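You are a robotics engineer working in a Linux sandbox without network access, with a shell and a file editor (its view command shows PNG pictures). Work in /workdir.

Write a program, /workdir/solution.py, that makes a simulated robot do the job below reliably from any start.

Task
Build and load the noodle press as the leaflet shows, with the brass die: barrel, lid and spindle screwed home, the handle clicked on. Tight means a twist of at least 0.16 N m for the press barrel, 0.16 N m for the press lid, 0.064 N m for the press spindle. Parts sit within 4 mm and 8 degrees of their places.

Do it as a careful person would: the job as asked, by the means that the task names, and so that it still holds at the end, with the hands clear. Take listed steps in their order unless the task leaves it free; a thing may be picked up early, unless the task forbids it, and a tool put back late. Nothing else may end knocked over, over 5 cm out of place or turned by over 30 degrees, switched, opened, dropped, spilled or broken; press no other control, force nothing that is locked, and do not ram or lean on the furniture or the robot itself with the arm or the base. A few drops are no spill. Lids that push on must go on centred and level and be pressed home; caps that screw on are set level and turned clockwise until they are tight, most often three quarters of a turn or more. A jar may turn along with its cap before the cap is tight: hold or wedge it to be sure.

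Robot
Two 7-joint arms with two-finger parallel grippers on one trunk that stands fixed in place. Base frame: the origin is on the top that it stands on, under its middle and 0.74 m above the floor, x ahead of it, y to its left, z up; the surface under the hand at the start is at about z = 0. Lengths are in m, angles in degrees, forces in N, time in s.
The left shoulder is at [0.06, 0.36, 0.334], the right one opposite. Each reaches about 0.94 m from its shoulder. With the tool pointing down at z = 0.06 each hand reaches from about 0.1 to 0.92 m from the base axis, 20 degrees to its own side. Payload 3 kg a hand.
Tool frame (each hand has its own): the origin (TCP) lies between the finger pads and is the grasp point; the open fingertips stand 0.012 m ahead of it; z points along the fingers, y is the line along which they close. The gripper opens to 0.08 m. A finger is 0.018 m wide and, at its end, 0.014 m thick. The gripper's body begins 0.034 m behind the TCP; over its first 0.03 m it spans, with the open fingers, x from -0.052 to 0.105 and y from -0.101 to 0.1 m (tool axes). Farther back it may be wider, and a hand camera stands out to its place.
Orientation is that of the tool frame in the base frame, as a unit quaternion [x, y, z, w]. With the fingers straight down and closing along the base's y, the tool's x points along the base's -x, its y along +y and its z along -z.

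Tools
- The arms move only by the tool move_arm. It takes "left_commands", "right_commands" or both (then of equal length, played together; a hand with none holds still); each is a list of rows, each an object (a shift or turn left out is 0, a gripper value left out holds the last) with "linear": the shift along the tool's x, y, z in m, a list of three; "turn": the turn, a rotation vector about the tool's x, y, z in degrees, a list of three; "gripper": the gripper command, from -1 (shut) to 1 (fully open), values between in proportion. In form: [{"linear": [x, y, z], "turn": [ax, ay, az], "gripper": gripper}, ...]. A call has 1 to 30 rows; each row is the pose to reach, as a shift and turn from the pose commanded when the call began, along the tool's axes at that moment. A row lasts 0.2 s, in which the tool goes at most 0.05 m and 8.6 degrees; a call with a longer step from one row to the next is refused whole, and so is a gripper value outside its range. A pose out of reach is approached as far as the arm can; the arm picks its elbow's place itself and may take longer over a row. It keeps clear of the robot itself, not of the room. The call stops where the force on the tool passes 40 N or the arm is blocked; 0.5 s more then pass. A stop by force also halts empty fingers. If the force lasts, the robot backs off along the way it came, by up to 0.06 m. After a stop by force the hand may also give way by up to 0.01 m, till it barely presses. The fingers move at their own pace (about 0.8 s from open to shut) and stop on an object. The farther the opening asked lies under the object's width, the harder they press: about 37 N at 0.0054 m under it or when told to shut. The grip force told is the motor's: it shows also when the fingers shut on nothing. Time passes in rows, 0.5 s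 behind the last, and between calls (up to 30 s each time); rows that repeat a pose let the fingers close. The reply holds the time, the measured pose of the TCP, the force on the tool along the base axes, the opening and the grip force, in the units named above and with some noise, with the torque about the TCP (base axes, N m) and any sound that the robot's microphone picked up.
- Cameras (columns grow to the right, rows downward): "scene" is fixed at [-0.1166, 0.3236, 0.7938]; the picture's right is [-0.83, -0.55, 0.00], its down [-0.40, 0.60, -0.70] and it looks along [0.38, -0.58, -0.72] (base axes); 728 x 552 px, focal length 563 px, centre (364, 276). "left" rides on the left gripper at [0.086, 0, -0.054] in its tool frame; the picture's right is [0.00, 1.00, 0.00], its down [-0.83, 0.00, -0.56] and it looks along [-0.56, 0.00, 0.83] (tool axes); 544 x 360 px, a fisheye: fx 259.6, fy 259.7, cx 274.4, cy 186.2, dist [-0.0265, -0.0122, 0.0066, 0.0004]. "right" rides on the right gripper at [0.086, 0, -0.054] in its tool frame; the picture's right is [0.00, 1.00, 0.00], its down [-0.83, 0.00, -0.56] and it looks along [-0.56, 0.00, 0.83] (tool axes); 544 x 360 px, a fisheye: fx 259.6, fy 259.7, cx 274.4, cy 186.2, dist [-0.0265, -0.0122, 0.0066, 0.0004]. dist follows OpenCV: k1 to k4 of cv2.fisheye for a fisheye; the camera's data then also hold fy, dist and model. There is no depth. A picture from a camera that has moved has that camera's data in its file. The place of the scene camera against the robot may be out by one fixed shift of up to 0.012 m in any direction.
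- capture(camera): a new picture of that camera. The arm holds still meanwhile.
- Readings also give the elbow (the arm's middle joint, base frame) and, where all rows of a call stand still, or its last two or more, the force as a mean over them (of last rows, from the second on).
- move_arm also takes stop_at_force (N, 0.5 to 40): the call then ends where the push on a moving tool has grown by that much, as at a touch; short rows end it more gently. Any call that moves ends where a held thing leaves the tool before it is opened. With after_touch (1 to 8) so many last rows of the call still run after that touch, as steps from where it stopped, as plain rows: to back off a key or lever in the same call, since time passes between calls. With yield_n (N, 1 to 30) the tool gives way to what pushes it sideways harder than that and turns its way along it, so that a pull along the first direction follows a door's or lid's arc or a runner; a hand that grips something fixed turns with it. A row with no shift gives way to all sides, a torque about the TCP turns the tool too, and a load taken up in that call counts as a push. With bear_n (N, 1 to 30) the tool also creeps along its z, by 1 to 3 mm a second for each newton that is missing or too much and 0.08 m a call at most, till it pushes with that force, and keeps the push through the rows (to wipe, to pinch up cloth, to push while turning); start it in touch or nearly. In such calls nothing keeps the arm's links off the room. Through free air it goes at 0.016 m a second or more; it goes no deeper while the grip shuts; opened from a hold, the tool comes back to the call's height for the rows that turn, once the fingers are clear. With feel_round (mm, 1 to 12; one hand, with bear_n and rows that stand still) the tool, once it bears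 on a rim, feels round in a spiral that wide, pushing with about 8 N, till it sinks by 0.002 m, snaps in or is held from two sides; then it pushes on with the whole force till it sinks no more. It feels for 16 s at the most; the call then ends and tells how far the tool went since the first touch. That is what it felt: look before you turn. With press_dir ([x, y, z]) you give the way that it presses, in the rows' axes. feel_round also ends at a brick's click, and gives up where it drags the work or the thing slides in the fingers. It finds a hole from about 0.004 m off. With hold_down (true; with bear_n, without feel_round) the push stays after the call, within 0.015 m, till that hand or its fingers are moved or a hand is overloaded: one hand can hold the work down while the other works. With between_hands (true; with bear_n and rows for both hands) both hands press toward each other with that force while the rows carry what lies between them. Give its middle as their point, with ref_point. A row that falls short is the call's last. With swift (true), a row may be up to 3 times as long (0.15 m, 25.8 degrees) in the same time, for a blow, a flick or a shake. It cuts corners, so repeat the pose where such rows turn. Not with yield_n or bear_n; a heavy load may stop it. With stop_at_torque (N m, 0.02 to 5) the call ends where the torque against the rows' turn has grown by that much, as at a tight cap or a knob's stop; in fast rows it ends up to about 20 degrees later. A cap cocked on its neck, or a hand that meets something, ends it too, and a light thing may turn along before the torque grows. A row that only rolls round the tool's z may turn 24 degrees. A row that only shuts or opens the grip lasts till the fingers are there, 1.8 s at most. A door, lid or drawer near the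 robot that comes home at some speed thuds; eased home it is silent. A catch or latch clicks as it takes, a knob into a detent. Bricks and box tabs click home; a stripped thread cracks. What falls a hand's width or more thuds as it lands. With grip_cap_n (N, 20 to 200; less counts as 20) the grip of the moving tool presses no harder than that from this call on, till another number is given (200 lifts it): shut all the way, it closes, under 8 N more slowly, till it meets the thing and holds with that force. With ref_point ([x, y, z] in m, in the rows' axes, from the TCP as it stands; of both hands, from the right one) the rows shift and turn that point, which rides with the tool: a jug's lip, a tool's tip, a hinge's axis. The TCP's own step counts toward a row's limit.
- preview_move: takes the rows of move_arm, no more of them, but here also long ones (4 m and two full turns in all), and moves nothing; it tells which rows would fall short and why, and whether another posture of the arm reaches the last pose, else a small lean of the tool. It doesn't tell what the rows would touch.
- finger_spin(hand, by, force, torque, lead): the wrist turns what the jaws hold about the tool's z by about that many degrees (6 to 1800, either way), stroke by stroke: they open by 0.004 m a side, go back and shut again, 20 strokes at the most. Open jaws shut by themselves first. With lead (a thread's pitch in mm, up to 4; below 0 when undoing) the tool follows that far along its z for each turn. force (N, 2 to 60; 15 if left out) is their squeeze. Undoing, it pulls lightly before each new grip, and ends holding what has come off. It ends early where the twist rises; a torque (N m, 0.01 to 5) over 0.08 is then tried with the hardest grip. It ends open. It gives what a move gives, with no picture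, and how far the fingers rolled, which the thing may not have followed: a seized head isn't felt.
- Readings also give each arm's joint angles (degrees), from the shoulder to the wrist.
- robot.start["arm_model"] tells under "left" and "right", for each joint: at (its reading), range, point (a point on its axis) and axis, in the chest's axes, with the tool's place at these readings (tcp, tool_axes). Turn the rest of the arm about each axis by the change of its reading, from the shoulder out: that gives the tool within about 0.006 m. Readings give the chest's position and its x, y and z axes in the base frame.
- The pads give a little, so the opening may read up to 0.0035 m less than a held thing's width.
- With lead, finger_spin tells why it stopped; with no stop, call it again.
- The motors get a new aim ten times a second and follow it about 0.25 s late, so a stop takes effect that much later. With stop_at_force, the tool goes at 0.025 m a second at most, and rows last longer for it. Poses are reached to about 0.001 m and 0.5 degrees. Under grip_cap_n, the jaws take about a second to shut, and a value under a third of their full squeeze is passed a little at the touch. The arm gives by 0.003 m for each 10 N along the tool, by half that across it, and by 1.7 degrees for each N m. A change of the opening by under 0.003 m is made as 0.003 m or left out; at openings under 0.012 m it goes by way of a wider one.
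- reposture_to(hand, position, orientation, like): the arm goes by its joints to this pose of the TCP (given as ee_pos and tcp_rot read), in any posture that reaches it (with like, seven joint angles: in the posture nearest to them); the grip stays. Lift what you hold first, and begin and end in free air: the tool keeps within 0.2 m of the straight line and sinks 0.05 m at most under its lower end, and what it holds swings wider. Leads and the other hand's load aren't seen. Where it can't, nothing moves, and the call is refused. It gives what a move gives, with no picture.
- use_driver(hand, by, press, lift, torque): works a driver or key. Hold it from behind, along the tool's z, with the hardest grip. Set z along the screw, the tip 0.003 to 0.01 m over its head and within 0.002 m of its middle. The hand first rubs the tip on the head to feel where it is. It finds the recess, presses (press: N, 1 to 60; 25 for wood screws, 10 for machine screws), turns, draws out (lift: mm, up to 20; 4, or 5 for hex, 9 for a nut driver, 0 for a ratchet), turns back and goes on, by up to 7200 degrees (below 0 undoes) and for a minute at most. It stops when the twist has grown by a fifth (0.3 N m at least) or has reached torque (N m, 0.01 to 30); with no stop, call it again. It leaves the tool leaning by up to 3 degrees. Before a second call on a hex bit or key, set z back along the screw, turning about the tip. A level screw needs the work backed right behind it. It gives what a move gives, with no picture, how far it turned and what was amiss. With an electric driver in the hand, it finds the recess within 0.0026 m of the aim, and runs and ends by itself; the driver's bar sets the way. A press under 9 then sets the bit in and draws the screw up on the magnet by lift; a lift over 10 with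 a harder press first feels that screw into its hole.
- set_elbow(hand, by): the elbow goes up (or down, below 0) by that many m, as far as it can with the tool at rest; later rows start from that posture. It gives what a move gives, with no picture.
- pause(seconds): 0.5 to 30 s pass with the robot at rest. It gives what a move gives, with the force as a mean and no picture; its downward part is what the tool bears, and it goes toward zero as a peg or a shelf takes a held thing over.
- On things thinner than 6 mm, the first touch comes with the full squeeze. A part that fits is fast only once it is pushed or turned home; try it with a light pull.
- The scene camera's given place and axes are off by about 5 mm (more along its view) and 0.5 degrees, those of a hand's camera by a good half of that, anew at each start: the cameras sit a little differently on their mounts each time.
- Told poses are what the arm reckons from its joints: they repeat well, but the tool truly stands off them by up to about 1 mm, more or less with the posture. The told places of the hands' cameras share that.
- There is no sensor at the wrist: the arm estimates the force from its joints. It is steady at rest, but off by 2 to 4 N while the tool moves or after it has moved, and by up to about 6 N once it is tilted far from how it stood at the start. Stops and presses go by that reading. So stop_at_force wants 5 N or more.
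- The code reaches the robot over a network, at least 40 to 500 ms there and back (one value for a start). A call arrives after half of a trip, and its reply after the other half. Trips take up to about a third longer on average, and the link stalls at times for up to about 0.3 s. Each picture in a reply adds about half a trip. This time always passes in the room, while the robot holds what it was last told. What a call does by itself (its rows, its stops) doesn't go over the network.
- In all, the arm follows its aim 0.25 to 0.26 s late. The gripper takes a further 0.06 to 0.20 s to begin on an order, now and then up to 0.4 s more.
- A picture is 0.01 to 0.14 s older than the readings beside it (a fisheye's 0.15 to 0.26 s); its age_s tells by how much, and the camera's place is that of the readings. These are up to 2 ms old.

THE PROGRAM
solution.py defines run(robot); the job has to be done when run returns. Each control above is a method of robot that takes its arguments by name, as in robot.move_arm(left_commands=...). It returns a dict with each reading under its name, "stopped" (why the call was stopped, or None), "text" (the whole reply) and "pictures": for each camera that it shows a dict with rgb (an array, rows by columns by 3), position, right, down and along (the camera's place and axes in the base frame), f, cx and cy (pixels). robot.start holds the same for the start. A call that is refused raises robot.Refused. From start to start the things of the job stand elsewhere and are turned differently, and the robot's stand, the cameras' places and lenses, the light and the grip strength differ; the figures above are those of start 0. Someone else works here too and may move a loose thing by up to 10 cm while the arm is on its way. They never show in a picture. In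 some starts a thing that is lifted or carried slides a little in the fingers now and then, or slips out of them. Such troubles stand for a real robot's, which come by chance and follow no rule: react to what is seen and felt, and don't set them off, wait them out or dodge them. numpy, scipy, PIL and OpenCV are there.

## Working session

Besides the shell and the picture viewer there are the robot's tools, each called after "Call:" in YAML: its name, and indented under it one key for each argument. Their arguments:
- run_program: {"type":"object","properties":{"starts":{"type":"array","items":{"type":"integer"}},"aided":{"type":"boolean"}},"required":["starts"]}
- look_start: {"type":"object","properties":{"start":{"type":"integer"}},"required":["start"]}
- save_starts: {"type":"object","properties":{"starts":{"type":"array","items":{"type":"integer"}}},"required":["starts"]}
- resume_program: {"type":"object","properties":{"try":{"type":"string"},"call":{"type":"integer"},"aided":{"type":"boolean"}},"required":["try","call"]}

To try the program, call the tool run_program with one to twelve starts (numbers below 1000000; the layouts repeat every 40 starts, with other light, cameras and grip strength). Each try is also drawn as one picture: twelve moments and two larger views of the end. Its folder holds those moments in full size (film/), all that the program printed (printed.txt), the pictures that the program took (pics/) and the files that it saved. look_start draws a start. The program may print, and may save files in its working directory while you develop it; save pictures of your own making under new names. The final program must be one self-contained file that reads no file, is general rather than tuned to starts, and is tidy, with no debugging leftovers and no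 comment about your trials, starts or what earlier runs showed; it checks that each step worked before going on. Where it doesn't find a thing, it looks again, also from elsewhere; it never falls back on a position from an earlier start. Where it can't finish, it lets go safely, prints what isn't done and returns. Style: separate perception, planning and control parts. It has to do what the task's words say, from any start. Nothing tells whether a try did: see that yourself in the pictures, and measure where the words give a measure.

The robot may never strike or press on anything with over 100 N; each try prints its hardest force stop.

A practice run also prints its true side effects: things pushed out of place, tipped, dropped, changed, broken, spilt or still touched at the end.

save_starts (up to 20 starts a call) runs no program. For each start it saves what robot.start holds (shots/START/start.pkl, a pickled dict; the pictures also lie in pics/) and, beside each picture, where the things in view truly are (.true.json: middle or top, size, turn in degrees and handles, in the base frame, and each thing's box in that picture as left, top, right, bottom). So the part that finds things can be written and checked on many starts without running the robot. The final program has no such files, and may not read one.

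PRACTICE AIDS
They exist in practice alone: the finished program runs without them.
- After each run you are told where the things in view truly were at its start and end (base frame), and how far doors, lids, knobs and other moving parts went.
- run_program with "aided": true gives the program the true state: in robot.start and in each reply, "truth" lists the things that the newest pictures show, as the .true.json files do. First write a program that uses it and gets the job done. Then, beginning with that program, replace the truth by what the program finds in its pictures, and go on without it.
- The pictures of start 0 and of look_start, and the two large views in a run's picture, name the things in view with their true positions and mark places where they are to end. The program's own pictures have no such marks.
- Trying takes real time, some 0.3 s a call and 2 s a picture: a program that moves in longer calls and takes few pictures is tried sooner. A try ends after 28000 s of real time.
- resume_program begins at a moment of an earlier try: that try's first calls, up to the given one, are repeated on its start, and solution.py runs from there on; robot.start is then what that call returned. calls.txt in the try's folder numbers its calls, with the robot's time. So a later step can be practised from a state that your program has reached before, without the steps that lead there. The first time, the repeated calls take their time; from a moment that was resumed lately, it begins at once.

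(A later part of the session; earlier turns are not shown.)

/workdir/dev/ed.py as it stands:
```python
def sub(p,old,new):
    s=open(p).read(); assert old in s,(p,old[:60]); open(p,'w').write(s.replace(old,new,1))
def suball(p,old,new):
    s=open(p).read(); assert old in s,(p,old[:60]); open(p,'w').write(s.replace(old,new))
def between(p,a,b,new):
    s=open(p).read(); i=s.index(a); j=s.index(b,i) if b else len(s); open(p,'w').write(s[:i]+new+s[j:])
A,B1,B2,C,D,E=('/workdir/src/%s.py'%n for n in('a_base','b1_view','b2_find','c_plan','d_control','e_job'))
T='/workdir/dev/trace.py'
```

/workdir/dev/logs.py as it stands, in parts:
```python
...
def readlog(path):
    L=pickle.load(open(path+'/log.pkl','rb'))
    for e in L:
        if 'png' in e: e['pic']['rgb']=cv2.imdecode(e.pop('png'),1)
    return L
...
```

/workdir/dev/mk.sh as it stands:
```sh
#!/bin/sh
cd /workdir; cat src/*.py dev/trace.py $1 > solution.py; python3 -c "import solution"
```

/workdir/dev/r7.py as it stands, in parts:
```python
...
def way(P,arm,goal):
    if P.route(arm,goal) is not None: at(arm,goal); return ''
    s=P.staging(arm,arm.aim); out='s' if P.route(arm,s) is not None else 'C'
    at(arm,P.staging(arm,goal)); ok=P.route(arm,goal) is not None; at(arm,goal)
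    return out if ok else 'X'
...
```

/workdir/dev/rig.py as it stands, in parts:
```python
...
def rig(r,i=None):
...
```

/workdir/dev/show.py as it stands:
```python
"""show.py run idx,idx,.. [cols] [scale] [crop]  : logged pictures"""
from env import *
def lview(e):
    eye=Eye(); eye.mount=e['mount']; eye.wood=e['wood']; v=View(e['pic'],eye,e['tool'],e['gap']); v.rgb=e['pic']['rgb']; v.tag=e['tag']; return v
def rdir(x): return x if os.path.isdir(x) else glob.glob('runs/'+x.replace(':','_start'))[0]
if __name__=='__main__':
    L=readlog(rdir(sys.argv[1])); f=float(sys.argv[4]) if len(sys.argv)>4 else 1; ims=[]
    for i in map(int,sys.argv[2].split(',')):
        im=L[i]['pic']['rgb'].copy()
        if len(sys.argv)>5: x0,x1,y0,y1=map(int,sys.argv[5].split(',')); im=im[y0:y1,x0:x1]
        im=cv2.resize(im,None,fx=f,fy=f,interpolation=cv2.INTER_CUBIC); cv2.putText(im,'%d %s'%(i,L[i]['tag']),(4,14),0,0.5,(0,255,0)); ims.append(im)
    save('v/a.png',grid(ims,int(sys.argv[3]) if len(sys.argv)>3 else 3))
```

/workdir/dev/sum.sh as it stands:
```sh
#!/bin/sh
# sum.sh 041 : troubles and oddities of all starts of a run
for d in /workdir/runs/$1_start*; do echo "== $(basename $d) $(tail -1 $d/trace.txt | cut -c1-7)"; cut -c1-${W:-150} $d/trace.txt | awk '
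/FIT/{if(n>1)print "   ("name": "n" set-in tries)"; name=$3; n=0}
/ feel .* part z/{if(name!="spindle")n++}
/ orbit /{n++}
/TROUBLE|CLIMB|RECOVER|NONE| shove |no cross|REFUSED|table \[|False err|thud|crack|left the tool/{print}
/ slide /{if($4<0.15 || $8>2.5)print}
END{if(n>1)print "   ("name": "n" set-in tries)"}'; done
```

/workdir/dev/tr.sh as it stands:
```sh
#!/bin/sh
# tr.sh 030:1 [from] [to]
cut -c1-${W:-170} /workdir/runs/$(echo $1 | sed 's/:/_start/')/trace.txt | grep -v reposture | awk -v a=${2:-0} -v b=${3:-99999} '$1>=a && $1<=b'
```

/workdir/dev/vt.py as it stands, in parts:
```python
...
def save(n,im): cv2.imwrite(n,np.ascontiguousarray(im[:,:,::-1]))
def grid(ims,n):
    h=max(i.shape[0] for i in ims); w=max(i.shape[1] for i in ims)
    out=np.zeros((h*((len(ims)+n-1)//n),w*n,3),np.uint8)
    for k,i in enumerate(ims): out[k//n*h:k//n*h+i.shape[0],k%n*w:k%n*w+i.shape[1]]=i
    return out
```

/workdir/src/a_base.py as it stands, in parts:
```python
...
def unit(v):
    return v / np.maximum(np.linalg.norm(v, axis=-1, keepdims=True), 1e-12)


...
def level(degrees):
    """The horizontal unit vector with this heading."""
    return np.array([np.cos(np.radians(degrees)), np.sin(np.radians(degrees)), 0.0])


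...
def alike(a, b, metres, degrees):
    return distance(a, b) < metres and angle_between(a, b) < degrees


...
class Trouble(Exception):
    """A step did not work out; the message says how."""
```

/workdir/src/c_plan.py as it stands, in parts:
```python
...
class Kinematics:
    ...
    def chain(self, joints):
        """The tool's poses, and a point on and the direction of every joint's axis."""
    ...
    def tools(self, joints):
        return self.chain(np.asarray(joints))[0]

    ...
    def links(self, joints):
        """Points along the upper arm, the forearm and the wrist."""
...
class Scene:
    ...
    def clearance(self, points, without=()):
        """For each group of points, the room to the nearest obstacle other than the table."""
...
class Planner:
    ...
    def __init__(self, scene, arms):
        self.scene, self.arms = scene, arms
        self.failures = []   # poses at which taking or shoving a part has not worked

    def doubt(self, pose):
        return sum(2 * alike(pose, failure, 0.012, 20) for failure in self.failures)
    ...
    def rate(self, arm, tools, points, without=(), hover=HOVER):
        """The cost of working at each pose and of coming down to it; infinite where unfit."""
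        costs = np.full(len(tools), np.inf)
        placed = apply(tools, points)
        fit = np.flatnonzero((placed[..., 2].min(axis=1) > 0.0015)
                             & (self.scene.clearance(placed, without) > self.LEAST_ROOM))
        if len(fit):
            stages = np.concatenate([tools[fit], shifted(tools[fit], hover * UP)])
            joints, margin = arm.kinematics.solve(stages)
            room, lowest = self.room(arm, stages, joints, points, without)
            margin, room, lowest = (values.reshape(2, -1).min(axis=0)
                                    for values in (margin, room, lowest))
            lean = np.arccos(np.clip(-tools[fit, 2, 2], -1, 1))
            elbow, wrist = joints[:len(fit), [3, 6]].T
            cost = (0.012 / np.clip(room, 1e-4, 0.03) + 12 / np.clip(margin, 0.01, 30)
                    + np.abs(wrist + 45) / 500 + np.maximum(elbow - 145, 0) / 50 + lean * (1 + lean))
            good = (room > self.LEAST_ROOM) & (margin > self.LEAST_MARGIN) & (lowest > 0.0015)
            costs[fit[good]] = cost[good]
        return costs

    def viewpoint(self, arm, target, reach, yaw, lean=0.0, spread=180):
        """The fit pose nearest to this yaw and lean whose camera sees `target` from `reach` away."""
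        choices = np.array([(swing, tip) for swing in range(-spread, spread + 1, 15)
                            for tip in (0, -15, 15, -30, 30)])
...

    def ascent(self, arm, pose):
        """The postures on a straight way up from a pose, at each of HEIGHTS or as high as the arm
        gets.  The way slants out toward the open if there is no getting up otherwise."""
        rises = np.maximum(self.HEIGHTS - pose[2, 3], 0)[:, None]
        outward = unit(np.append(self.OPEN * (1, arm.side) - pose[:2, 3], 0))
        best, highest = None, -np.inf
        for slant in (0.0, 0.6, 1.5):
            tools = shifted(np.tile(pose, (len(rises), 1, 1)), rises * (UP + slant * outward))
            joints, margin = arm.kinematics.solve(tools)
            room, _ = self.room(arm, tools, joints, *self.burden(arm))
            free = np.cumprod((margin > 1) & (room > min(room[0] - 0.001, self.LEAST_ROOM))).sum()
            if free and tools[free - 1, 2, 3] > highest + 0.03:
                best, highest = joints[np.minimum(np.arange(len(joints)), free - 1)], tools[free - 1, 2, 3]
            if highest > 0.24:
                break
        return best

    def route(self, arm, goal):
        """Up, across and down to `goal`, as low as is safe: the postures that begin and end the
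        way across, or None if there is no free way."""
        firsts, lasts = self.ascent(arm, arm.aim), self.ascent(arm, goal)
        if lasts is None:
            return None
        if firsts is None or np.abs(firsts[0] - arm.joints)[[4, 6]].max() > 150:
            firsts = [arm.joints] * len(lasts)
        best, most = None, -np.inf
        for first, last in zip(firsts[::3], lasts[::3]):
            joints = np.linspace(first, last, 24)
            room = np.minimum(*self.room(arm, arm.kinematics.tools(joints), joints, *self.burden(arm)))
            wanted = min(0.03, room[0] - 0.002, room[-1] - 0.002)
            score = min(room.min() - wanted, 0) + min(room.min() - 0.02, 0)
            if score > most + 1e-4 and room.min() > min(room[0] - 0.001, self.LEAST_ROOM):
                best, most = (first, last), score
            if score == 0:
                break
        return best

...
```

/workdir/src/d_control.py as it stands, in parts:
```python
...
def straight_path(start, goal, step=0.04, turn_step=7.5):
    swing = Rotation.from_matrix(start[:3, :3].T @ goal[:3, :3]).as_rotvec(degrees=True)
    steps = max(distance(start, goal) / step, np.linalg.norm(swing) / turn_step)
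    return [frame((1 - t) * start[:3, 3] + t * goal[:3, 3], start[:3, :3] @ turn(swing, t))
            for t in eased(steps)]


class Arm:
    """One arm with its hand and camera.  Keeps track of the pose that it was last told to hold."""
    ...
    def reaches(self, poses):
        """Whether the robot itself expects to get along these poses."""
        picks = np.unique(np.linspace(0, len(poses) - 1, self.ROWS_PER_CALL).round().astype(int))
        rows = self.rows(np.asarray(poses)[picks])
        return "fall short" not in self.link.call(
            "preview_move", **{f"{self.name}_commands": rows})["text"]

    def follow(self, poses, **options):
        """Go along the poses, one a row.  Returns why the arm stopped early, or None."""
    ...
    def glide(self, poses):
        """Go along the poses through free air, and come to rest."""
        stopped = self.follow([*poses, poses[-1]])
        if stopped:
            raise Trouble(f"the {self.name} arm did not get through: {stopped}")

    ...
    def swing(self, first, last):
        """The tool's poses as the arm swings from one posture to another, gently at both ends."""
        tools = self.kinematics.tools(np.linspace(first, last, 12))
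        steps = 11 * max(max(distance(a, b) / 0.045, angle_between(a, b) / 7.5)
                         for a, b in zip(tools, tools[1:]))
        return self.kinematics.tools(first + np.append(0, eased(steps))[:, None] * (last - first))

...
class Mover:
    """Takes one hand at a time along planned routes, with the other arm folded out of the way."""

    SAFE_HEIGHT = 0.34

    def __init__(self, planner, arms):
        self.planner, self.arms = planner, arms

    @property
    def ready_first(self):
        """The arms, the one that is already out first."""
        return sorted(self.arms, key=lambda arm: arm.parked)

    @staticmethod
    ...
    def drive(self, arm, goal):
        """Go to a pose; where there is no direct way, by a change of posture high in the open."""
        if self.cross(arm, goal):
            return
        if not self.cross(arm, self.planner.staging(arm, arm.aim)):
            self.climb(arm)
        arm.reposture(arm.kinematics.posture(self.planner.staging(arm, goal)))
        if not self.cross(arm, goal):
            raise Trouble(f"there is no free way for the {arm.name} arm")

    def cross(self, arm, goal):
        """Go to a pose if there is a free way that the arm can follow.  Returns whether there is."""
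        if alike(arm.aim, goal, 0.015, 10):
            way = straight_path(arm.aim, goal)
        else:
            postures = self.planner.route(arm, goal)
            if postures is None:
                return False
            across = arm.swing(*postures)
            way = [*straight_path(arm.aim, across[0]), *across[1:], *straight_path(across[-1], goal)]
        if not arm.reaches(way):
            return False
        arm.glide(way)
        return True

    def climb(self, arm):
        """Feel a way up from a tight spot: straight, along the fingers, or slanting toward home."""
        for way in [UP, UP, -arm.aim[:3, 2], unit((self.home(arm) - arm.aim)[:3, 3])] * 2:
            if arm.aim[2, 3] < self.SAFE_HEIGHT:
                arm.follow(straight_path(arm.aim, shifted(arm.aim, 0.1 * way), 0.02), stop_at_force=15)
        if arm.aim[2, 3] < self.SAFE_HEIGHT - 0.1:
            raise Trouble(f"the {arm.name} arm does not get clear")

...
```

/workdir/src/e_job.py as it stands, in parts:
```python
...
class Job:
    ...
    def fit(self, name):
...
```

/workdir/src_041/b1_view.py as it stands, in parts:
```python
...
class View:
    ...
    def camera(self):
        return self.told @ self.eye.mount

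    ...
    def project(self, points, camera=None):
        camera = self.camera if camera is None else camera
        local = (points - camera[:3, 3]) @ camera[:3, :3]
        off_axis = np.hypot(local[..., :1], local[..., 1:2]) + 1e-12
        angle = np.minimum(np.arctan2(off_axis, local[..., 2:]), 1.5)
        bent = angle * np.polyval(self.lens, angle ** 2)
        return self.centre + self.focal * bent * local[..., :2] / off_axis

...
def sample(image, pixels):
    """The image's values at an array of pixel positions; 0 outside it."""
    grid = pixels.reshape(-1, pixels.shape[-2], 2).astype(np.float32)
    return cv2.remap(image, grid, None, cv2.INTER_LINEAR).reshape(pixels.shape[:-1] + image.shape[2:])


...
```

```bash
cd /workdir; W=200 dev/sum.sh 045 | head -50; W=330 dev/tr.sh 045:16 200 330 | cut -c1-330 | head -30
```

```text
== 045_start11  890.2 
 468.4  slide 32 0.73 [0.9, 0.0, 2.6] 2.8 deg err [0.6, 1.3, 0.4] tilt 3/3 (before err [0.5, 1.7, 3.0] tilt 0/3)
== 045_start12  960.4 
== 045_start13  823.6 
 681.5  plan handle NONE
 681.5  shove handle right push [249.8, -519.1, 24.4] [5.8, 99.8, 0.0] lean 35 swing -90 cpu 6.2
== 045_start14 1004.9 
 221.1  plan barrel left table [0.397, -0.034, 0.03] tilt 93 lean 15->15 open 0.069 cost 4.2 cpu 0.9
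 286.4    move_arm stopped in row 4 (left hand): the held thing left the tool; the commanded p  
 289.9 TROUBLE the barrel slipped out of the fingers
 289.9 RECOVER barrel [0.397, -0.093, 0.162]
 309.2  plan barrel right table [0.132, 0.176, 0.03] tilt 93 lean 0->0 open 0.069 cost 2.4 cpu 1.2
   (barrel: 3 set-in tries)
== 045_start15 1005.1 
 231.1  plan barrel NONE
 231.1  shove barrel right top [348.0, 147.7, 70.8] [24.3, 25.2, 0.0] lean 0 swing 0 cpu 5.1
 268.8  plan barrel NONE
 268.8  shove barrel left push [260.6, 118.1, 37.9] [33.5, 10.3, 0.0] lean 20 swing -90 cpu 4.6
== 045_start16  674.2 
 201.4   no cross left [0.45, -0.1, 0.07] [29.0, 34.0, 18.0, 117.0, 9.0, 28.0, -87.0] -> [0.31, -0.11, 0.14] [83.0, 31.0, -0.0, 122.0, -77.0, 83.0, -28.0]
 210.1   no cross left [0.31, -0.11, 0.4] [56.0, -5.0, 5.0, 114.0, 1.0, 71.0, 62.0] -> [0.31, -0.11, 0.14] [83.0, 31.0, -0.0, 122.0, -77.0, 83.0, -28.0]
 210.1 TROUBLE there is no free way for the left arm
 210.1 RECOVER barrel [0.309, -0.11, 0.4]
 257.2   no cross left [0.45, -0.1, 0.07] [40.0, 33.0, 8.0, 116.0, 21.0, 29.0, -94.0] -> [0.31, -0.11, 0.14] [83.0, 30.0, -0.0, 122.0, -77.0, 83.0, -28.0]
 265.8   no cross left [0.31, -0.11, 0.4] [54.0, -5.0, 8.0, 114.0, 1.0, 71.0, 61.0] -> [0.31, -0.11, 0.14] [83.0, 30.0, -0.0, 122.0, -77.0, 83.0, -28.0]
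 265.8 TROUBLE there is no free way for the left arm
 265.8 RECOVER barrel [0.309, -0.11, 0.4]
 311.6   no cross left [0.45, -0.1, 0.07] [33.0, 34.0, 15.0, 117.0, 14.0, 28.0, -90.0] -> [0.31, -0.11, 0.14] [83.0, 30.0, -0.0, 122.0, -77.0, 83.0, -28.0]
 320.2   no cross left [0.31, -0.11, 0.4] [58.0, -5.0, 4.0, 114.0, 0.0, 71.0, 62.0] -> [0.31, -0.11, 0.14] [83.0, 30.0, -0.0, 122.0, -77.0, 83.0, -28.0]
 320.2 TROUBLE there is no free way for the left arm
 320.2 RECOVER barrel [0.309, -0.11, 0.4]
 365.8   no cross left [0.46, -0.1, 0.07] [38.0, 33.0, 10.0, 116.0, 19.0, 29.0, -93.0] -> [0.31, -0.11, 0.14] [83.0, 30.0, -0.0, 122.0, -77.0, 83.0, -28.0]
 374.4   no cross left [0.31, -0.11, 0.4] [54.0, -5.0, 8.0, 114.0, 1.0, 71.0, 61.0] -> [0.31, -0.11, 0.14] [83.0, 30.0, -0.0, 122.0, -77.0, 83.0, -28.0]
 374.4 TROUBLE there is no free way for the left arm
 374.4 RECOVER barrel [0.309, -0.11, 0.4]
 423.6   no cross left [0.46, -0.1, 0.07] [32.0, 34.0, 15.0, 117.0, 14.0, 28.0, -90.0] -> [0.31, -0.11, 0.14] [83.0, 30.0, -0.0, 122.0, -77.0, 82.0, -28.0]
 432.2   no cross left [0.31, -0.11, 0.4] [58.0, -5.0, 4.0, 114.0, 0.0, 71.0, 62.0] -> [0.31, -0.11, 0.14] [83.0, 30.0, -0.0, 122.0, -77.0, 82.0, -28.0]
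 432.2 TROUBLE there is no free way for the left arm
 432.2 RECOVER barrel [0.308, -0.11, 0.4]
 476.4   no cross left [0.45, -0.09, 0.07] [39.0, 32.0, 9.0, 118.0, 21.0, 29.0, -96.0] -> [0.31, -0.11, 0.14] [83.0, 30.0, -0.0, 122.0, -77.0, 83.0, -28.0]
 485.1   no cross left [0.31, -0.11, 0.4] [61.0, -5.0, 1.0, 114.0, 0.0, 71.0, 62.0] -> [0.31, -0.11, 0.14] [83.0, 30.0, -0.0, 122.0, -77.0, 83.0, -28.0]
 485.1 TROUBLE there is no free way for the left arm
 485.1 RECOVER barrel [0.309, -0.11, 0.4]
 529.2   no cross left [0.44, -0.09, 0.07] [40.0, 30.0, 9.0, 121.0, 22.0, 27.0, -96.0] -> [0.31, -0.11, 0.14] [83.0, 31.0, -0.0, 122.0, -77.0, 83.0, -28.0]
 537.9   no cross left [0.31, -0.11, 0.4] [59.0, -5.0, 3.0, 114.0, 0.0, 71.0, 62.0] -> [0.31, -0.11, 0.14] [83.0, 31.0, -0.0, 122.0, -77.0, 83.0, -28.0]
 537.9 TROUBLE there is no free way for the left arm
 537.9 RECOVER barrel [0.309, -0.111, 0.4]
 585.3   no cross left [0.44, -0.09, 0.07] [39.0, 31.0, 9.0, 121.0, 22.0, 28.0, -96.0] -> [0.31, -0.11, 0.14] [83.0, 31.0, -0.0, 122.0, -77.0, 83.0, -28.0]
 593.9   no cross left [0.31, -0.11, 0.4] [60.0, -5.0, 2.0, 114.0, 0.0, 71.0, 62.0] -> [0.31, -0.11, 0.14] [83.0, 31.0, -0.0, 122.0, -77.0, 83.0, -28.0]
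 593.9 TROUBLE there is no free way for the left arm
 201.4    preview left hand would fall short: row 26, 27, 28, 29, 30 (row 26: the arm would meet the other arm; short by 0.037 m and 0.0 degrees; another posture of the arm reaches the last pose)
 201.4   no cross left [0.45, -0.1, 0.07] [29.0, 34.0, 18.0, 117.0, 9.0, 28.0, -87.0] -> [0.31, -0.11, 0.14] [83.0, 31.0, -0.0, 122.0, -77.0, 83.0, -28.0]
 210.1    preview left hand would fall short: row 26, 27, 28, 29, 30 (row 26: the arm would meet the other arm; short by 0.035 m and 0.0 degrees; another posture of the arm reaches the last pose)
 210.1   no cross left [0.31, -0.11, 0.4] [56.0, -5.0, 5.0, 114.0, 1.0, 71.0, 62.0] -> [0.31, -0.11, 0.14] [83.0, 31.0, -0.0, 122.0, -77.0, 83.0, -28.0]
 210.1 TROUBLE there is no free way for the left arm
 210.1 RECOVER barrel [0.309, -0.11, 0.4]
 218.0  slide 24 0.62 [0.0, 0.0, 0.0] 0.1 deg err [-2.5, -2.6, -0.1] tilt 93/93 (before err [-2.5, -2.6, 0.0] tilt 93/93)
 223.3   feel False to 0.0269 at [453.8, -102.2, 28.0] part z 0.0299 [-1.3, 1.7, -1.7]
 236.1  see 26 barrel 0.40 True err [0.0, -1.1, -0.3] tilt 93/93
 236.1  plan barrel left press lean 15->78 open 0.069 cost 2.8 cpu 0.5
 243.6  see 27 barrel 0.37 True err [-1.1, -2.6, -0.3] tilt 93/93
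 255.4  gripped 28 0.40/1.00 moved [0.7, 0.0, -0.2] 0.0 deg err [-1.8, -1.9, -0.3] tilt 93/93 gap 0.0499 
 257.2    preview left hand would fall short: row 26, 27, 28, 29, 30 (row 26: the arm would meet the other arm; short by 0.031 m and 0.0 degrees; another posture of the arm reaches the last pose)
 257.2   no cross left [0.45, -0.1, 0.07] [40.0, 33.0, 8.0, 116.0, 21.0, 29.0, -94.0] -> [0.31, -0.11, 0.14] [83.0, 30.0, -0.0, 122.0, -77.0, 83.0, -28.0]
 265.8    preview left hand would fall short: row 26, 27, 28, 29, 30 (row 26: the arm would meet the other arm; short by 0.036 m and 0.0 degrees; another posture of the arm reaches the last pose)
 265.8   no cross left [0.31, -0.11, 0.4] [54.0, -5.0, 8.0, 114.0, 1.0, 71.0, 61.0] -> [0.31, -0.11, 0.14] [83.0, 30.0, -0.0, 122.0, -77.0, 83.0, -28.0]
 265.8 TROUBLE there is no free way for the left arm
 265.8 RECOVER barrel [0.309, -0.11, 0.4]
 273.9  slide 29 0.70 [0.0, 0.0, -0.0] 0.0 deg err [-1.9, -2.7, 0.5] tilt 93/93 (before err [-1.9, -2.7, 0.5] tilt 93/93)
 279.3   feel True to 0.0265 at [454.7, -100.2, 27.4] part z 0.0297 [-1.9, 1.6, -0.7]
 291.9  see 31 barrel 0.38 True err [-0.3, -0.4, -0.3] tilt 93/93
 291.9  plan barrel left press lean 15->78 open 0.069 cost 3.0 cpu 0.4
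 299.5  see 32 barrel 0.37 True err [-2.8, -2.4, -0.3] tilt 93/93
 309.8  gripped 33 0.37/1.00 moved [0.8, 0.0, -0.2] 0.0 deg err [-2.2, -1.8, -0.3] tilt 93/93 gap 0.0502 
 311.6    preview left hand would fall short: row 26, 27, 28, 29, 30 (row 26: the arm would meet the other arm; short by 0.033 m and 0.0 degrees; another posture of the arm reaches the last pose)
 311.6   no cross left [0.45, -0.1, 0.07] [33.0, 34.0, 15.0, 117.0, 14.0, 28.0, -90.0] -> [0.31, -0.11, 0.14] [83.0, 30.0, -0.0, 122.0, -77.0, 83.0, -28.0]
 320.2    preview left hand would fall short: row 26, 27, 28, 29, 30 (row 26: the arm would meet the other arm; short by 0.036 m and 0.0 degrees; another posture of the arm reaches the last pose)
 320.2   no cross left [0.31, -0.11, 0.4] [58.0, -5.0, 4.0, 114.0, 0.0, 71.0, 62.0] -> [0.31, -0.11, 0.14] [83.0, 30.0, -0.0, 122.0, -77.0, 83.0, -28.0]
 320.2 TROUBLE there is no free way for the left arm
 320.2 RECOVER barrel [0.309, -0.11, 0.4]
```

```bash
cd /workdir; cat > /tmp/t.py <<'EOF'
import sys; sys.path.insert(0,'dev')
from rig import *
sc,P=rig('045:16',23); l,r=P.arms
q=np.array([[83.0, 31.0, -0.0, 122.0, -77.0, 83.0, -28.0]])
t,p,a=l.kinematics.chain(q); print('tool',t[0,:3,3],t[0,:3,2]); print(p[0]); print(l.kinematics.links(q)[0])
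t,p,a=r.kinematics.chain(Arm.PARKED[None]); print('parked',t[0,:3,3]); print(p[0]); print(a[0])
print(l.kinematics.other_shoulder, l.kinematics.other_shoulder.clearance(l.kinematics.links(q)[0]))
print(sc.clearance(l.kinematics.links(q)[0][:,None]))
EOF
python3 /tmp/t.py; ls dev; 
```

```text
tool [ 0.3084 -0.1066  0.1376] [ 0.9424  0.2604 -0.21  ]
[[ 0.06    0.36    0.334 ]
 [ 0.06    0.36    0.334 ]
 [ 0.0798  0.1985  0.6049]
 [ 0.0884  0.1283  0.5625]
 [ 0.1186 -0.1177  0.2577]
 [ 0.1186 -0.1177  0.2577]
 [ 0.2142 -0.1327  0.1585]]
[[ 0.06    0.36    0.334 ]
 [ 0.0694  0.2835  0.4094]
 [ 0.0791  0.2047  0.4871]
 [ 0.0884  0.1283  0.5625]
 [ 0.096   0.0668  0.4863]
 [ 0.1035  0.0053  0.4101]
 [ 0.1111 -0.0562  0.3339]
 [ 0.1186 -0.1177  0.2577]
 [ 0.1133 -0.1605  0.181 ]]
parked [-0.0491 -0.927   0.3586]
[[ 0.06   -0.36    0.334 ]
 [ 0.06   -0.36    0.334 ]
 [-0.098  -0.36    0.6077]
 [-0.0979 -0.4425  0.6077]
 [-0.0711 -0.8315  0.5611]
 [-0.0711 -0.8315  0.5611]
 [-0.0526 -0.9227  0.4585]]
[[ 0.      0.      1.    ]
 [-0.0001  1.      0.    ]
 [-0.5001 -0.      0.866 ]
 [ 0.866  -0.0001  0.5   ]
 [ 0.171  -0.9397 -0.2962]
 [ 0.9849  0.171   0.0262]
 [ 0.034  -0.043  -0.9985]]
Cone(start=(np.float64(0.06), np.float64(-0.508), np.float64(0.334)), end=(np.float64(0.06), np.float64(-0.212), np.float64(0.334)), start_radius=0.08, end_radius=0.08) [0.572  0.4955 0.4233 0.372  0.2891 0.2174 0.1558 0.0957 0.0968]
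[-0.08   -0.003   0.1017  0.1784  0.1421  0.1225  0.1258  0.1508  0.1017]
base0.py
c1.py
c2.py
c3.py
c4.py
collect1.py
ed.py
env.py
fit0.py
kin.py
lay.py
lib.py
logs.py
mk.sh
p1.py
p2.py
p3.py
p4.py
p5.py
p6.py
q1.py
q10.py
q11.py
q12.py
q13.py
q14.py
q15.py
q16.py
q17.py
q2.py
q3.py
q4.py
q5.py
q6.py
q7.py
q8.py
q9.py
r1.py
r10.py
r2.py
r3.py
r4.py
r5.py
r6.py
r7.py
r8.py
r9.py
reg.py
rig.py
s1.py
s2.py
s3.py
s4.py
show.py
sum.sh
t1.py
t2.py
t3.py
t4.py
t5.py
tr.sh
trace.py
vt.py
x_probe.py
```

```bash
cd /workdir; grep -h -B4 -A3 -E "40 N|force" runs/045_start12/trace.txt | grep -v "as was asked" | cut -c1-200 | head -20; echo; W=170 dev/tr.sh 045:14 215 470 | cut -c1-170; echo;  W=170 dev/tr.sh 045:15 225 400 | cut -c1-170; W=170 dev/tr.sh 045:13 680 770 | cut -c1-170
```

```text
 197.2  see 18 die 0.77 True err [-1.1, 0.0, 0.0] tilt 0/0
 210.9  gripped 19 0.71/1.00 moved [0.3, 0.0, 0.1] 0.0 deg err [-0.9, -0.5, 0.0] tilt 0/0 gap 0.0430 
 219.7  slide 20 0.55 [0.6, 0.0, -0.1] 0.8 deg err [-1.3, 0.1, 0.1] tilt 1/0 (before err [-1.7, 0.1, -0.2] tilt 0/0)
 225.3   feel True to 0.0809 at [209.1, 140.4, 90.5] part z 0.0706 [1.5, -0.5, 1.9]
 227.6    move_arm stopped in row 1 (right hand): the force on the tool passed its limit at 40 N (the readings are from after the stop); the commanded pose is now the measured one  
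 227.6   round [-0.4, -0.8, -3.8] [208.7, 139.6, 86.7] part z 0.0668 [1.9, 1.4, 0.6]
 249.8   feel False to 0.0900 at [210.8, 140.7, 93.1]  [0.5, -2.6, 10.3]
 253.2  on_press 21 0.62/0.96 moved [0.0, 0.0, -0.6] 0.0 deg err [0.6, 0.7, 0.6] tilt 0/0 gap 0.0560 
--
 874.6  see 43 handle 0.59 True err [0.5, 1.6, -0.5] tilt 0/0 yaw 84/-96.0
 888.4  gripped 44 0.35/1.00 moved [-1.2, 0.0, 0.0] 0.0 deg err [-0.4, 2.9, -0.5] tilt 0/0 yaw 84/-96.0 gap 0.0251 
 897.6  slide 45 0.42 [0.1, 0.0, -0.0] 0.3 deg err [-0.4, 0.8, 0.2] tilt 0/0 yaw 90/-90.0 (before err [-0.4, 0.9, 0.2] tilt 0/0 yaw 90/-90.0)
 908.0   feel True to 0.2637 at [210.2, 141.7, 269.7] part z 0.2540 [1.4, 1.5, 2.9]
 935.5    move_arm stopped in row 16 (right hand): the force on the tool changed by as much as snap 
 935.5   feel True to 0.2493 at [210.1, 141.2, 268.2]  [-0.6, -2.6, 2.0]
 939.7   feel True to 0.2742 at [210.1, 140.8, 268.2]  [-0.5, 0.5, 0.7]
 945.5  on_press 46 0.54/0.89 moved [0.0, 0.0, -1.0] 0.3 deg err [0.6, 0.7, 1.5] tilt 0/0 yaw 90/-89.0 gap 0.0423 

 218.1   feel False to 0.0900 at [306.2, -210.4, 94.1]  [-0.3, 2.0, 4.0]
 221.1  on_press 21 0.74/0.97 moved [-0.0, -0.0, -0.8] 0.0 deg err [-1.5, -0.0, 0.8] tilt 0/0 gap 0.0557 
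 221.1 FIT barrel
 221.1  plan barrel left table [0.397, -0.034, 0.03] tilt 93 lean 15->15 open 0.069 cost 4.2 cpu 0.9
 227.4  see 22 barrel 0.32 True err [-1.1, -1.5, 0.7] tilt 93/93
 238.8  gripped 23 0.26/1.00 moved [-1.3, -0.0, 0.4] 0.0 deg err [0.4, -2.9, -0.3] tilt 93/93 gap 0.0501 
 245.6  slide 24 0.38 [-0.1, 0.0, 0.0] 0.3 deg err [1.1, -1.4, 0.4] tilt 93/93 (before err [1.1, -1.3, 0.7] tilt 93/93)
 251.2   feel False to 0.0262 at [400.4, -93.0, 27.3] part z 0.0299 [-3.2, 1.1, 4.1]
 264.7  see 26 barrel 0.52 True err [-2.0, -0.3, -0.3] tilt 93/93
 264.7  plan barrel left press lean 15->78 open 0.069 cost 1.8 cpu 0.7
 271.6  see 27 barrel 0.47 True err [-2.0, -0.7, -0.3] tilt 93/93
 282.7  gripped 28 0.34/1.00 moved [1.3, 0.0, 0.3] 0.0 deg err [-0.1, -0.4, -0.3] tilt 93/93 gap 0.0503 
 286.4    move_arm stopped in row 4 (left hand): the held thing left the tool; the commanded p  
 289.9 TROUBLE the barrel slipped out of the fingers
 289.9 RECOVER barrel [0.397, -0.093, 0.162]
 309.2  see 30 barrel 0.49 True err [-1.8, -1.0, -0.3] tilt 93/93
 309.2  plan barrel right table [0.132, 0.176, 0.03] tilt 93 lean 0->0 open 0.069 cost 2.4 cpu 1.2
 330.4  see 31 barrel 0.47 True err [-0.6, 1.3, -0.3] tilt 93/93
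 341.7  gripped 32 0.35/1.00 moved [0.7, 0.0, -0.0] 0.0 deg err [-0.3, 0.6, -0.3] tilt 93/93 gap 0.0498 
 348.4  slide 33 0.54 [-0.4, 0.0, 2.7] 1.8 deg err [-0.9, 1.7, -0.7] tilt 91/91 (before err [-0.7, 1.4, 0.6] tilt 93/91)
 353.8   feel False to 0.0281 at [156.7, 142.2, 29.2] part z 0.0328 [3.1, 0.3, -3.6]
 366.3  see 35 barrel 0.40 True err [-1.9, 0.2, 0.7] tilt 93/93
 366.3  plan barrel left press lean 45->48 open 0.069 cost 3.0 cpu 0.6
 386.9  see 36 barrel 0.40 True err [-2.1, -0.9, 0.7] tilt 93/93
 399.9  gripped 37 0.31/1.00 moved [0.0, -0.0, 0.0] 0.0 deg err [0.1, 0.3, 0.7] tilt 93/93 gap 0.0500 
 409.9  slide 38 0.46 [0.1, 0.0, 0.2] 0.3 deg err [-0.1, -0.9, -0.2] tilt 1/1 (before err [0.0, -0.7, 0.0] tilt 0/1)
 417.4   feel True to 0.1361 at [310.7, -209.9, 143.2] part z 0.0691 [2.8, 0.4, 0.8]
 451.6    finger_spin   310.0
 453.2    elbow [24.0, 37.0, 46.0, 109.0, -35.0, 48.0, -147.0] -> [54.0, 28.0, 13.0, 111.0, -8.0, 42.0, -164.0]
 453.2   spin left False [310.6, -210.2, 140.2]

 227.8   feel True to 0.0900 at [260.7, 189.1, 93.8]  [-1.1, -0.5, 1.7]
 231.1  on_press 21 0.75/0.96 moved [0.0, -0.0, -1.6] 0.0 deg err [0.7, -1.0, 1.6] tilt 0/0 gap 0.0563 
 231.1 FIT barrel
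 231.1  plan barrel NONE
 231.1  shove barrel right top [348.0, 147.7, 70.8] [24.3, 25.2, 0.0] lean 0 swing 0 cpu 5.1
 250.6   feel True to 0.0588 at [347.6, 148.2, 64.0]  [-0.3, -0.6, 1.0]
 255.9   wipe [372.0, 172.9, 62.2] [-1.1, -1.1, 3.5]
 268.8  see 23 barrel 0.41 True err [0.4, -0.6, 0.7] tilt 93/93
 268.8  plan barrel NONE
 268.8  shove barrel left push [260.6, 118.1, 37.9] [33.5, 10.3, 0.0] lean 20 swing -90 cpu 4.6
 321.4  see 25 barrel 0.36 True err [0.3, -1.0, 0.7] tilt 93/93
 321.4  plan barrel right press lean 15->78 open 0.069 cost 2.6 cpu 0.3
 343.6  see 26 barrel 0.37 True err [0.8, -0.4, 0.7] tilt 93/93
 358.6  gripped 27 0.43/1.00 moved [0.0, -0.0, 0.0] 0.0 deg err [0.7, 0.6, 0.7] tilt 93/93 gap 0.0501 
 370.7  slide 28 0.54 [0.6, 0.0, -0.0] 0.5 deg err [0.1, -0.1, 0.2] tilt 0/0 (before err [0.4, -0.1, 0.8] tilt 0/0)
 377.5   feel True to 0.1357 at [261.0, 190.1, 142.9] part z 0.0692 [-2.3, 4.6, -0.3]
 681.5  on_press 41 0.56/0.84 moved [-0.0, -0.0, -0.9] 2.3 deg err [-0.1, -1.0, 0.9] tilt 0/0 yaw 103/15.0 gap 0.0356 
 681.5 FIT handle
 681.5  plan handle NONE
 681.5  shove handle right push [249.8, -519.1, 24.4] [5.8, 99.8, 0.0] lean 35 swing -90 cpu 6.2
 732.2  see 43 handle 0.67 True err [0.4, -0.9, -0.5] tilt 0/0 yaw 56/56.0
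 732.2  plan handle left press lean 30->30 open 0.044 cost 4.5 cpu 0.1
 756.0  see 44 handle 0.56 True err [0.6, -0.8, -0.5] tilt 0/0 yaw 56/56.0
 767.9  gripped 45 0.44/1.00 moved [-0.8, 0.0, 0.4] 0.0 deg err [-0.6, -1.6, -0.5] tilt 0/0 yaw 56/56.0 gap 0.0251 
```

```bash
cd /workdir; cat > /tmp/e1.py <<'EOF'
exec(open('/workdir/dev/ed.py').read())
sub(C,'''        self.failures = []   # poses at which taking or shoving a part has not worked
''','''        self.failures = []   # poses at which taking or shoving a part has not worked
        self.barred = {arm: [] for arm in arms}   # tool poses that an arm has found no way to
''')
sub(C,'''            costs[fit[good]] = cost[good]
        return costs
''','''            costs[fit[good]] = cost[good]
        for pose in self.barred[arm]:
            costs += 3 * ((np.linalg.norm(tools[:, :3, 3] - pose[:3, 3], axis=1) < 0.08)
                          & (np.sum(tools[:, :3, :3] * pose[:3, :3], axis=(1, 2)) > 2.8))
        return costs
''')
sub(C,'''    def ascent(self, arm, pose):
        """The postures on a straight way up from a pose, at each of HEIGHTS or as high as the arm
        gets.  The way slants out toward the open if there is no getting up otherwise."""''','''    def ascent(self, arm, pose, slants):
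        """The postures on a straight way up from a pose, at each of HEIGHTS or as high as the arm
        gets.  The way slants out toward the open, by the first of `slants` that gets it up."""''')
sub(C,'for slant in (0.0, 0.6, 1.5):','for slant in slants:')
sub(C,'''    def route(self, arm, goal):''','''    def route(self, arm, goal, slants):''')
sub(C,'self.ascent(arm, arm.aim), self.ascent(arm, goal)','self.ascent(arm, arm.aim, slants), self.ascent(arm, goal, slants)')
between(D,'''        if not self.cross(arm, goal):
            raise Trouble''','''    def climb(''','''        if not self.cross(arm, goal):
            self.planner.barred[arm].append(goal)
            raise Trouble(f"there is no free way for the {arm.name} arm")

    def ways(self, arm, goal):
        """Yields free ways to a pose, the most direct first."""
        if alike(arm.aim, goal, 0.015, 10):
            yield straight_path(arm.aim, goal)
        for first in range(len(self.SLANTS)):
            postures = self.planner.route(arm, goal, self.SLANTS[first:])
            if postures is not None:
                across = arm.swing(*postures)
                yield [*straight_path(arm.aim, across[0]), *across[1:], *straight_path(across[-1], goal)]

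    def cross(self, arm, goal):
        """Go to a pose if there is a free way that the arm can follow.  Returns whether there is."""
        for way in self.ways(arm, goal):
            if arm.reaches(way):
                arm.glide(way)
                return True
        return False

''')
sub(D,'''    SAFE_HEIGHT = 0.34
''','''    SAFE_HEIGHT = 0.34
    SLANTS = (0.0, 0.6, 1.5)
''')
s=open('dev/r7.py').read()
s=s.replace("P.route(arm,goal)","P.route(arm,goal,Mover.SLANTS)").replace("P.route(arm,s)","P.route(arm,s,Mover.SLANTS)")
open('dev/r7.py','w').write(s)
EOF
python3 /tmp/e1.py; dev/mk.sh;  python3 dev/r7.py 1 1 045:16
```

```text
045:16  bar(0.47,-0.15): table
14 0
```

Call:
run_program:
  starts: [16,17,18,1,3,10,5]
  aided: true

```text
start 16: the program ran to its end; ended at 815 s after 332 calls; force stops 0; side effects: none; picture: runs/046_start16/film.png
truly, at the start (base frame, m): brass vermicelli die middle [0.377, 0.02, 0.007], turned 128.0 degrees; rice dough roll middle [0.336, 0.235, 0.034], turned 76.0 degrees; press piston middle [0.195, -0.19, 0.012], turned -71.0 degrees; press barrel middle [0.457, -0.095, 0.027], turned 57.0 degrees; press lid middle [0.376, -0.21, 0.019], turned 114.0 degrees; press spindle middle [0.309, -0.33, 0.056], turned -114.0 degrees; press handle middle [0.428, -0.465, 0.012], turned 157.0 degrees; leaflet middle [0.63, -0.101, 0.133], turned -89.0 degrees; spindle block middle [0.309, -0.33, 0.015], turned 66.0 degrees
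truly, at the end (base frame, m): press barrel middle [0.31, -0.11, 0.108], turned -165.0 degrees; press lid middle [0.31, -0.11, 0.162], turned -142.0 degrees; press spindle middle [0.31, -0.11, 0.217], turned -1.0 degrees; press handle middle [0.31, -0.11, 0.264], turned -91.0 degrees
The press is built and loaded.

start 17: the program ran to its end; ended at 736 s after 309 calls; force stops 0; side effects: none; picture: runs/046_start17/film.png
truly, at the start (base frame, m): brass vermicelli die middle [0.362, 0.011, 0.007], turned -87.0 degrees; rice dough roll middle [0.378, 0.182, 0.034], turned 67.0 degrees; press piston middle [0.387, -0.266, 0.012], turned 35.0 degrees; press barrel middle [0.158, 0.129, 0.027], turned -39.0 degrees; press lid middle [0.385, -0.131, 0.019], turned 134.0 degrees; press spindle middle [0.245, -0.214, 0.056], turned -112.0 degrees; press handle middle [0.281, -0.372, 0.012], turned -63.0 degrees; leaflet middle [0.665, 0.028, 0.133], turned -89.0 degrees; dough saucer middle [0.378, 0.182, 0.007], turned 67.0 degrees; spindle block middle [0.245, -0.214, 0.015], turned 68.0 degrees
truly, at the end (base frame, m): press barrel middle [0.31, -0.06, 0.108], turned 132.0 degrees; press lid middle [0.31, -0.06, 0.162], turned -108.0 degrees; press spindle middle [0.31, -0.06, 0.217], turned 14.0 degrees; press handle middle [0.31, -0.06, 0.264], turned -90.0 degrees
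The press is built and loaded.

start 18: the program ran to its end; ended at 818 s after 349 calls; force stops 0; side effects: none; picture: runs/046_start18/film.png
truly, at the start (base frame, m): brass vermicelli die middle [0.515, 0.201, 0.007], turned -82.0 degrees; rice dough roll middle [0.458, 0.374, 0.034], turned 59.0 degrees; press piston middle [0.342, -0.123, 0.012], turned 35.0 degrees; press barrel middle [0.29, 0.255, 0.027], turned 15.0 degrees; press lid middle [0.445, 0.123, 0.019], turned 89.0 degrees; press spindle middle [0.314, 0.016, 0.056], turned -51.0 degrees; press handle middle [0.302, -0.227, 0.012], turned 176.0 degrees; leaflet middle [0.662, 0.064, 0.133], turned -92.0 degrees; dough saucer middle [0.458, 0.374, 0.007], turned 59.0 degrees; spindle block middle [0.314, 0.016, 0.015], turned 129.0 degrees
truly, at the end (base frame, m): press barrel middle [0.31, 0.14, 0.108], turned -30.0 degrees; press lid middle [0.31, 0.14, 0.162], turned -177.0 degrees; press spindle middle [0.31, 0.14, 0.217], turned 44.0 degrees; press handle middle [0.31, 0.14, 0.264], turned -90.0 degrees
The press is built and loaded.

start 1: the program ran to its end; ended at 803 s after 325 calls; force stops 0; side effects: none; picture: runs/046_start1/film.png
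truly, at the start (base frame, m): brass vermicelli die middle [0.235, -0.04, 0.007], turned 38.0 degrees; rice dough roll middle [0.373, 0.428, 0.034], turned 103.0 degrees; press piston middle [0.448, -0.112, 0.012], turned -172.0 degrees; press barrel middle [0.345, 0.285, 0.027], turned -50.0 degrees; press lid middle [0.471, 0.045, 0.019], turned 99.0 degrees; press spindle middle [0.347, 0.014, 0.056], turned -95.0 degrees; press handle middle [0.265, -0.148, 0.012], turned 149.0 degrees; leaflet middle [0.641, 0.077, 0.133], turned -92.0 degrees; dough saucer middle [0.373, 0.428, 0.007], turned 103.0 degrees; spindle block middle [0.347, 0.014, 0.015], turned 85.0 degrees
truly, at the end (base frame, m): press barrel middle [0.31, 0.14, 0.108], turned -180.0 degrees; press lid middle [0.31, 0.14, 0.162], turned -141.0 degrees; press spindle middle [0.31, 0.14, 0.217], turned -15.0 degrees; press handle middle [0.31, 0.14, 0.264], turned 90.0 degrees
The press is built and loaded.

start 3: the program ran to its end; ended at 954 s after 341 calls; force stops 0; side effects: none; picture: runs/046_start3/film.png
truly, at the start (base frame, m): brass vermicelli die middle [0.555, 0.203, 0.007], turned 120.0 degrees; rice dough roll middle [0.354, 0.221, 0.034], turned 100.0 degrees; press piston middle [0.391, -0.322, 0.012], turned 59.0 degrees; press barrel middle [0.196, -0.201, 0.027], turned 166.0 degrees; press lid middle [0.344, 0.032, 0.019], turned -91.0 degrees; press spindle middle [0.357, -0.193, 0.056], turned -87.0 degrees; press handle middle [0.228, -0.313, 0.012], turned -16.0 degrees; leaflet middle [0.593, -0.128, 0.133], turned -86.0 degrees; dough saucer middle [0.354, 0.221, 0.007], turned 100.0 degrees; spindle block middle [0.357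, -0.193, 0.015], turned 93.0 degrees; steel ribbon die middle [0.26, 0.18, 0.007], turned -90.0 degrees; gas knob middle [0.475, 0.43, 0.014], turned -135.0 degrees
truly, at the end (base frame, m): press barrel middle [0.31, -0.06, 0.108], turned 30.0 degrees; press lid middle [0.31, -0.06, 0.162], turned -77.0 degrees; press spindle middle [0.31, -0.06, 0.217], turned 15.0 degrees; press handle middle [0.31, -0.06, 0.264], turned 90.0 degrees
The press is built and loaded.

start 10: the program ran to its end; ended at 947 s after 386 calls; force stops 0; side effects: none; picture: runs/046_start10/film.png
truly, at the start (base frame, m): brass vermicelli die middle [0.473, 0.425, 0.007], turned -100.0 degrees; rice dough roll middle [0.355, 0.369, 0.034], turned 88.0 degrees; press piston middle [0.307, -0.204, 0.012], turned -96.0 degrees; press barrel middle [0.184, 0.151, 0.027], turned -120.0 degrees; press lid middle [0.483, 0.071, 0.019], turned 75.0 degrees; press spindle middle [0.425, -0.042, 0.056], turned -115.0 degrees; press handle middle [0.197, -0.206, 0.012], turned -120.0 degrees; dough saucer middle [0.355, 0.369, 0.007], turned 88.0 degrees; leaflet middle [0.652, 0.169, 0.133], turned -84.0 degrees; steel ribbon die middle [0.26, 0.38, 0.007], turned -90.0 degrees; spindle block middle [0.425, -0.042, 0.015], turned 65.0 degrees; gas knob middle [0.475, 0.63, 0.014], turned -135.0 degrees; inner cap middle [0.39, 0.635, 0.007], turned -90.0 degrees
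truly, at the end (base frame, m): press barrel middle [0.31, 0.14, 0.108], turned 30.0 degrees; press lid middle [0.31, 0.14, 0.162], turned 149.0 degrees; press spindle middle [0.31, 0.14, 0.217], turned -15.0 degrees; press handle middle [0.31, 0.14, 0.264], turned -90.0 degrees
Trying again, as the die slipped out of the fingers.
Trying again, as the die slipped out of the fingers.
The press is built and loaded.

start 5: the program ran to its end; ended at 822 s after 315 calls; force stops 0; side effects: none; picture: runs/046_start5/film.png
truly, at the start (base frame, m): brass vermicelli die middle [0.248, -0.26, 0.007], turned 35.0 degrees; rice dough roll middle [0.355, 0.221, 0.034], turned 95.0 degrees; press piston middle [0.479, -0.155, 0.012], turned 136.0 degrees; press barrel middle [0.476, 0.122, 0.027], turned -55.0 degrees; press lid middle [0.471, 0.005, 0.019], turned 79.0 degrees; press spindle middle [0.374, -0.265, 0.056], turned -126.0 degrees; press handle middle [0.465, -0.402, 0.012], turned 146.0 degrees; leaflet middle [0.648, -0.16, 0.133], turned -91.0 degrees; spindle block middle [0.374, -0.265, 0.015], turned 54.0 degrees; dough saucer middle [0.355, 0.221, 0.007], turned 95.0 degrees; steel ribbon die middle [0.26, 0.13, 0.007], turned -90.0 degrees
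truly, at the end (base frame, m): press barrel middle [0.31, -0.11, 0.108], turned 30.0 degrees; press lid middle [0.31, -0.11, 0.162], turned 18.0 degrees; press spindle middle [0.31, -0.11, 0.217], turned -60.0 degrees; press handle middle [0.31, -0.11, 0.264], turned -90.0 degrees
The press is built and loaded.
```

```bash
cd /workdir; W=200 dev/sum.sh 046 | head -40; cat > /tmp/t.py <<'EOF'
import sys; sys.path.insert(0,'dev')
from show import *
ims=[]
for r in ('046:16','046:3','046:10','045:15'):
    L=readlog(rdir(r)); t=[t for e in L[:8] for t in e['truth'] if t['name']=='leaflet'][0]; c=np.array(t['centre']); 
    best=None
    for e in L:
        v=lview(e); n=unit(np.array([-1,0,.75])); d=v.camera[:3,3]-c
        side=level(t['yaw']+180); up=unit(np.cross(n,side)); up*=np.sign(up[2])
        a,b=np.meshgrid(np.linspace(.24,-.24,720),np.linspace(.19,-.19,500)); P=c+a[...,None]*side+b[...,None]*up
        px=v.project(P[::25,::25]); f=sample(v.free,px).mean()**3*unit(d)@n/np.linalg.norm(d)
        if best is None or f>best[0]: best=(f,v,P)
    f,v,P=best; ims.append(np.clip(sample(v.rgb,v.project(P))*1.3,0,255).astype(np.uint8))
save('v/a.png',grid(ims,2))
EOF
python3 /tmp/t.py
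```

```text
== 046_start1  802.7 
 378.8  slide 28 0.30 [-4.9, 0.0, 0.6] 2.9 deg err [0.5, 0.3, -1.4] tilt 3/5 (before err [-0.3, 3.2, 0.5] tilt 0/5)
== 046_start10  947.1 
 175.4    move_arm stopped in row 7 (left hand): the held thing left the tool; the commanded p  
 179.1 TROUBLE the die slipped out of the fingers
 179.1 RECOVER die [0.466, 0.377, 0.12]
 221.1    move_arm stopped in row 16 (left hand): the held thing left the tool; the commanded   
 224.8 TROUBLE the die slipped out of the fingers
 224.8 RECOVER die [0.309, 0.14, 0.117]
 244.8  see 25 die 0.00 False err [-4.3, -18.2, -70.0] tilt 0/24
   (spindle: 2 set-in tries)
== 046_start16  815.1 
 213.6   no cross left [0.31, -0.11, 0.16] [69.0, 30.0, 15.0, 122.0, -81.0, 89.0, -28.0] -> [0.31, -0.11, 0.19] [62.0, 9.0, 0.0, 130.0, -0.0, 41.0, -43.0]
 213.6   no cross left [0.31, -0.11, 0.16] [69.0, 30.0, 15.0, 122.0, -81.0, 89.0, -28.0] -> [0.31, -0.11, 0.4] [62.0, -5.0, -0.0, 114.0, -0.0, 71.0, 62.0]
 213.6   CLIMB left [0.31, -0.11, 0.16]
 385.3    move_arm stopped in row 1 (right hand): the held thing left the tool; the commanded   
== 046_start17  736.4 
 213.8  slide 24 0.70 [4.0, 0.0, 8.6] 6.4 deg err [3.7, -3.9, -1.9] tilt 6/1 (before err [0.6, -0.9, -1.1] tilt 0/1)
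== 046_start18  817.5 
== 046_start3  954.2 
 228.5  plan barrel left table [0.507, 0.292, 0.03] tilt 93 lean 0->0 open 0.069 cost 3.4 cpu 1.5
   (barrel: 2 set-in tries)
== 046_start5  821.8 
```

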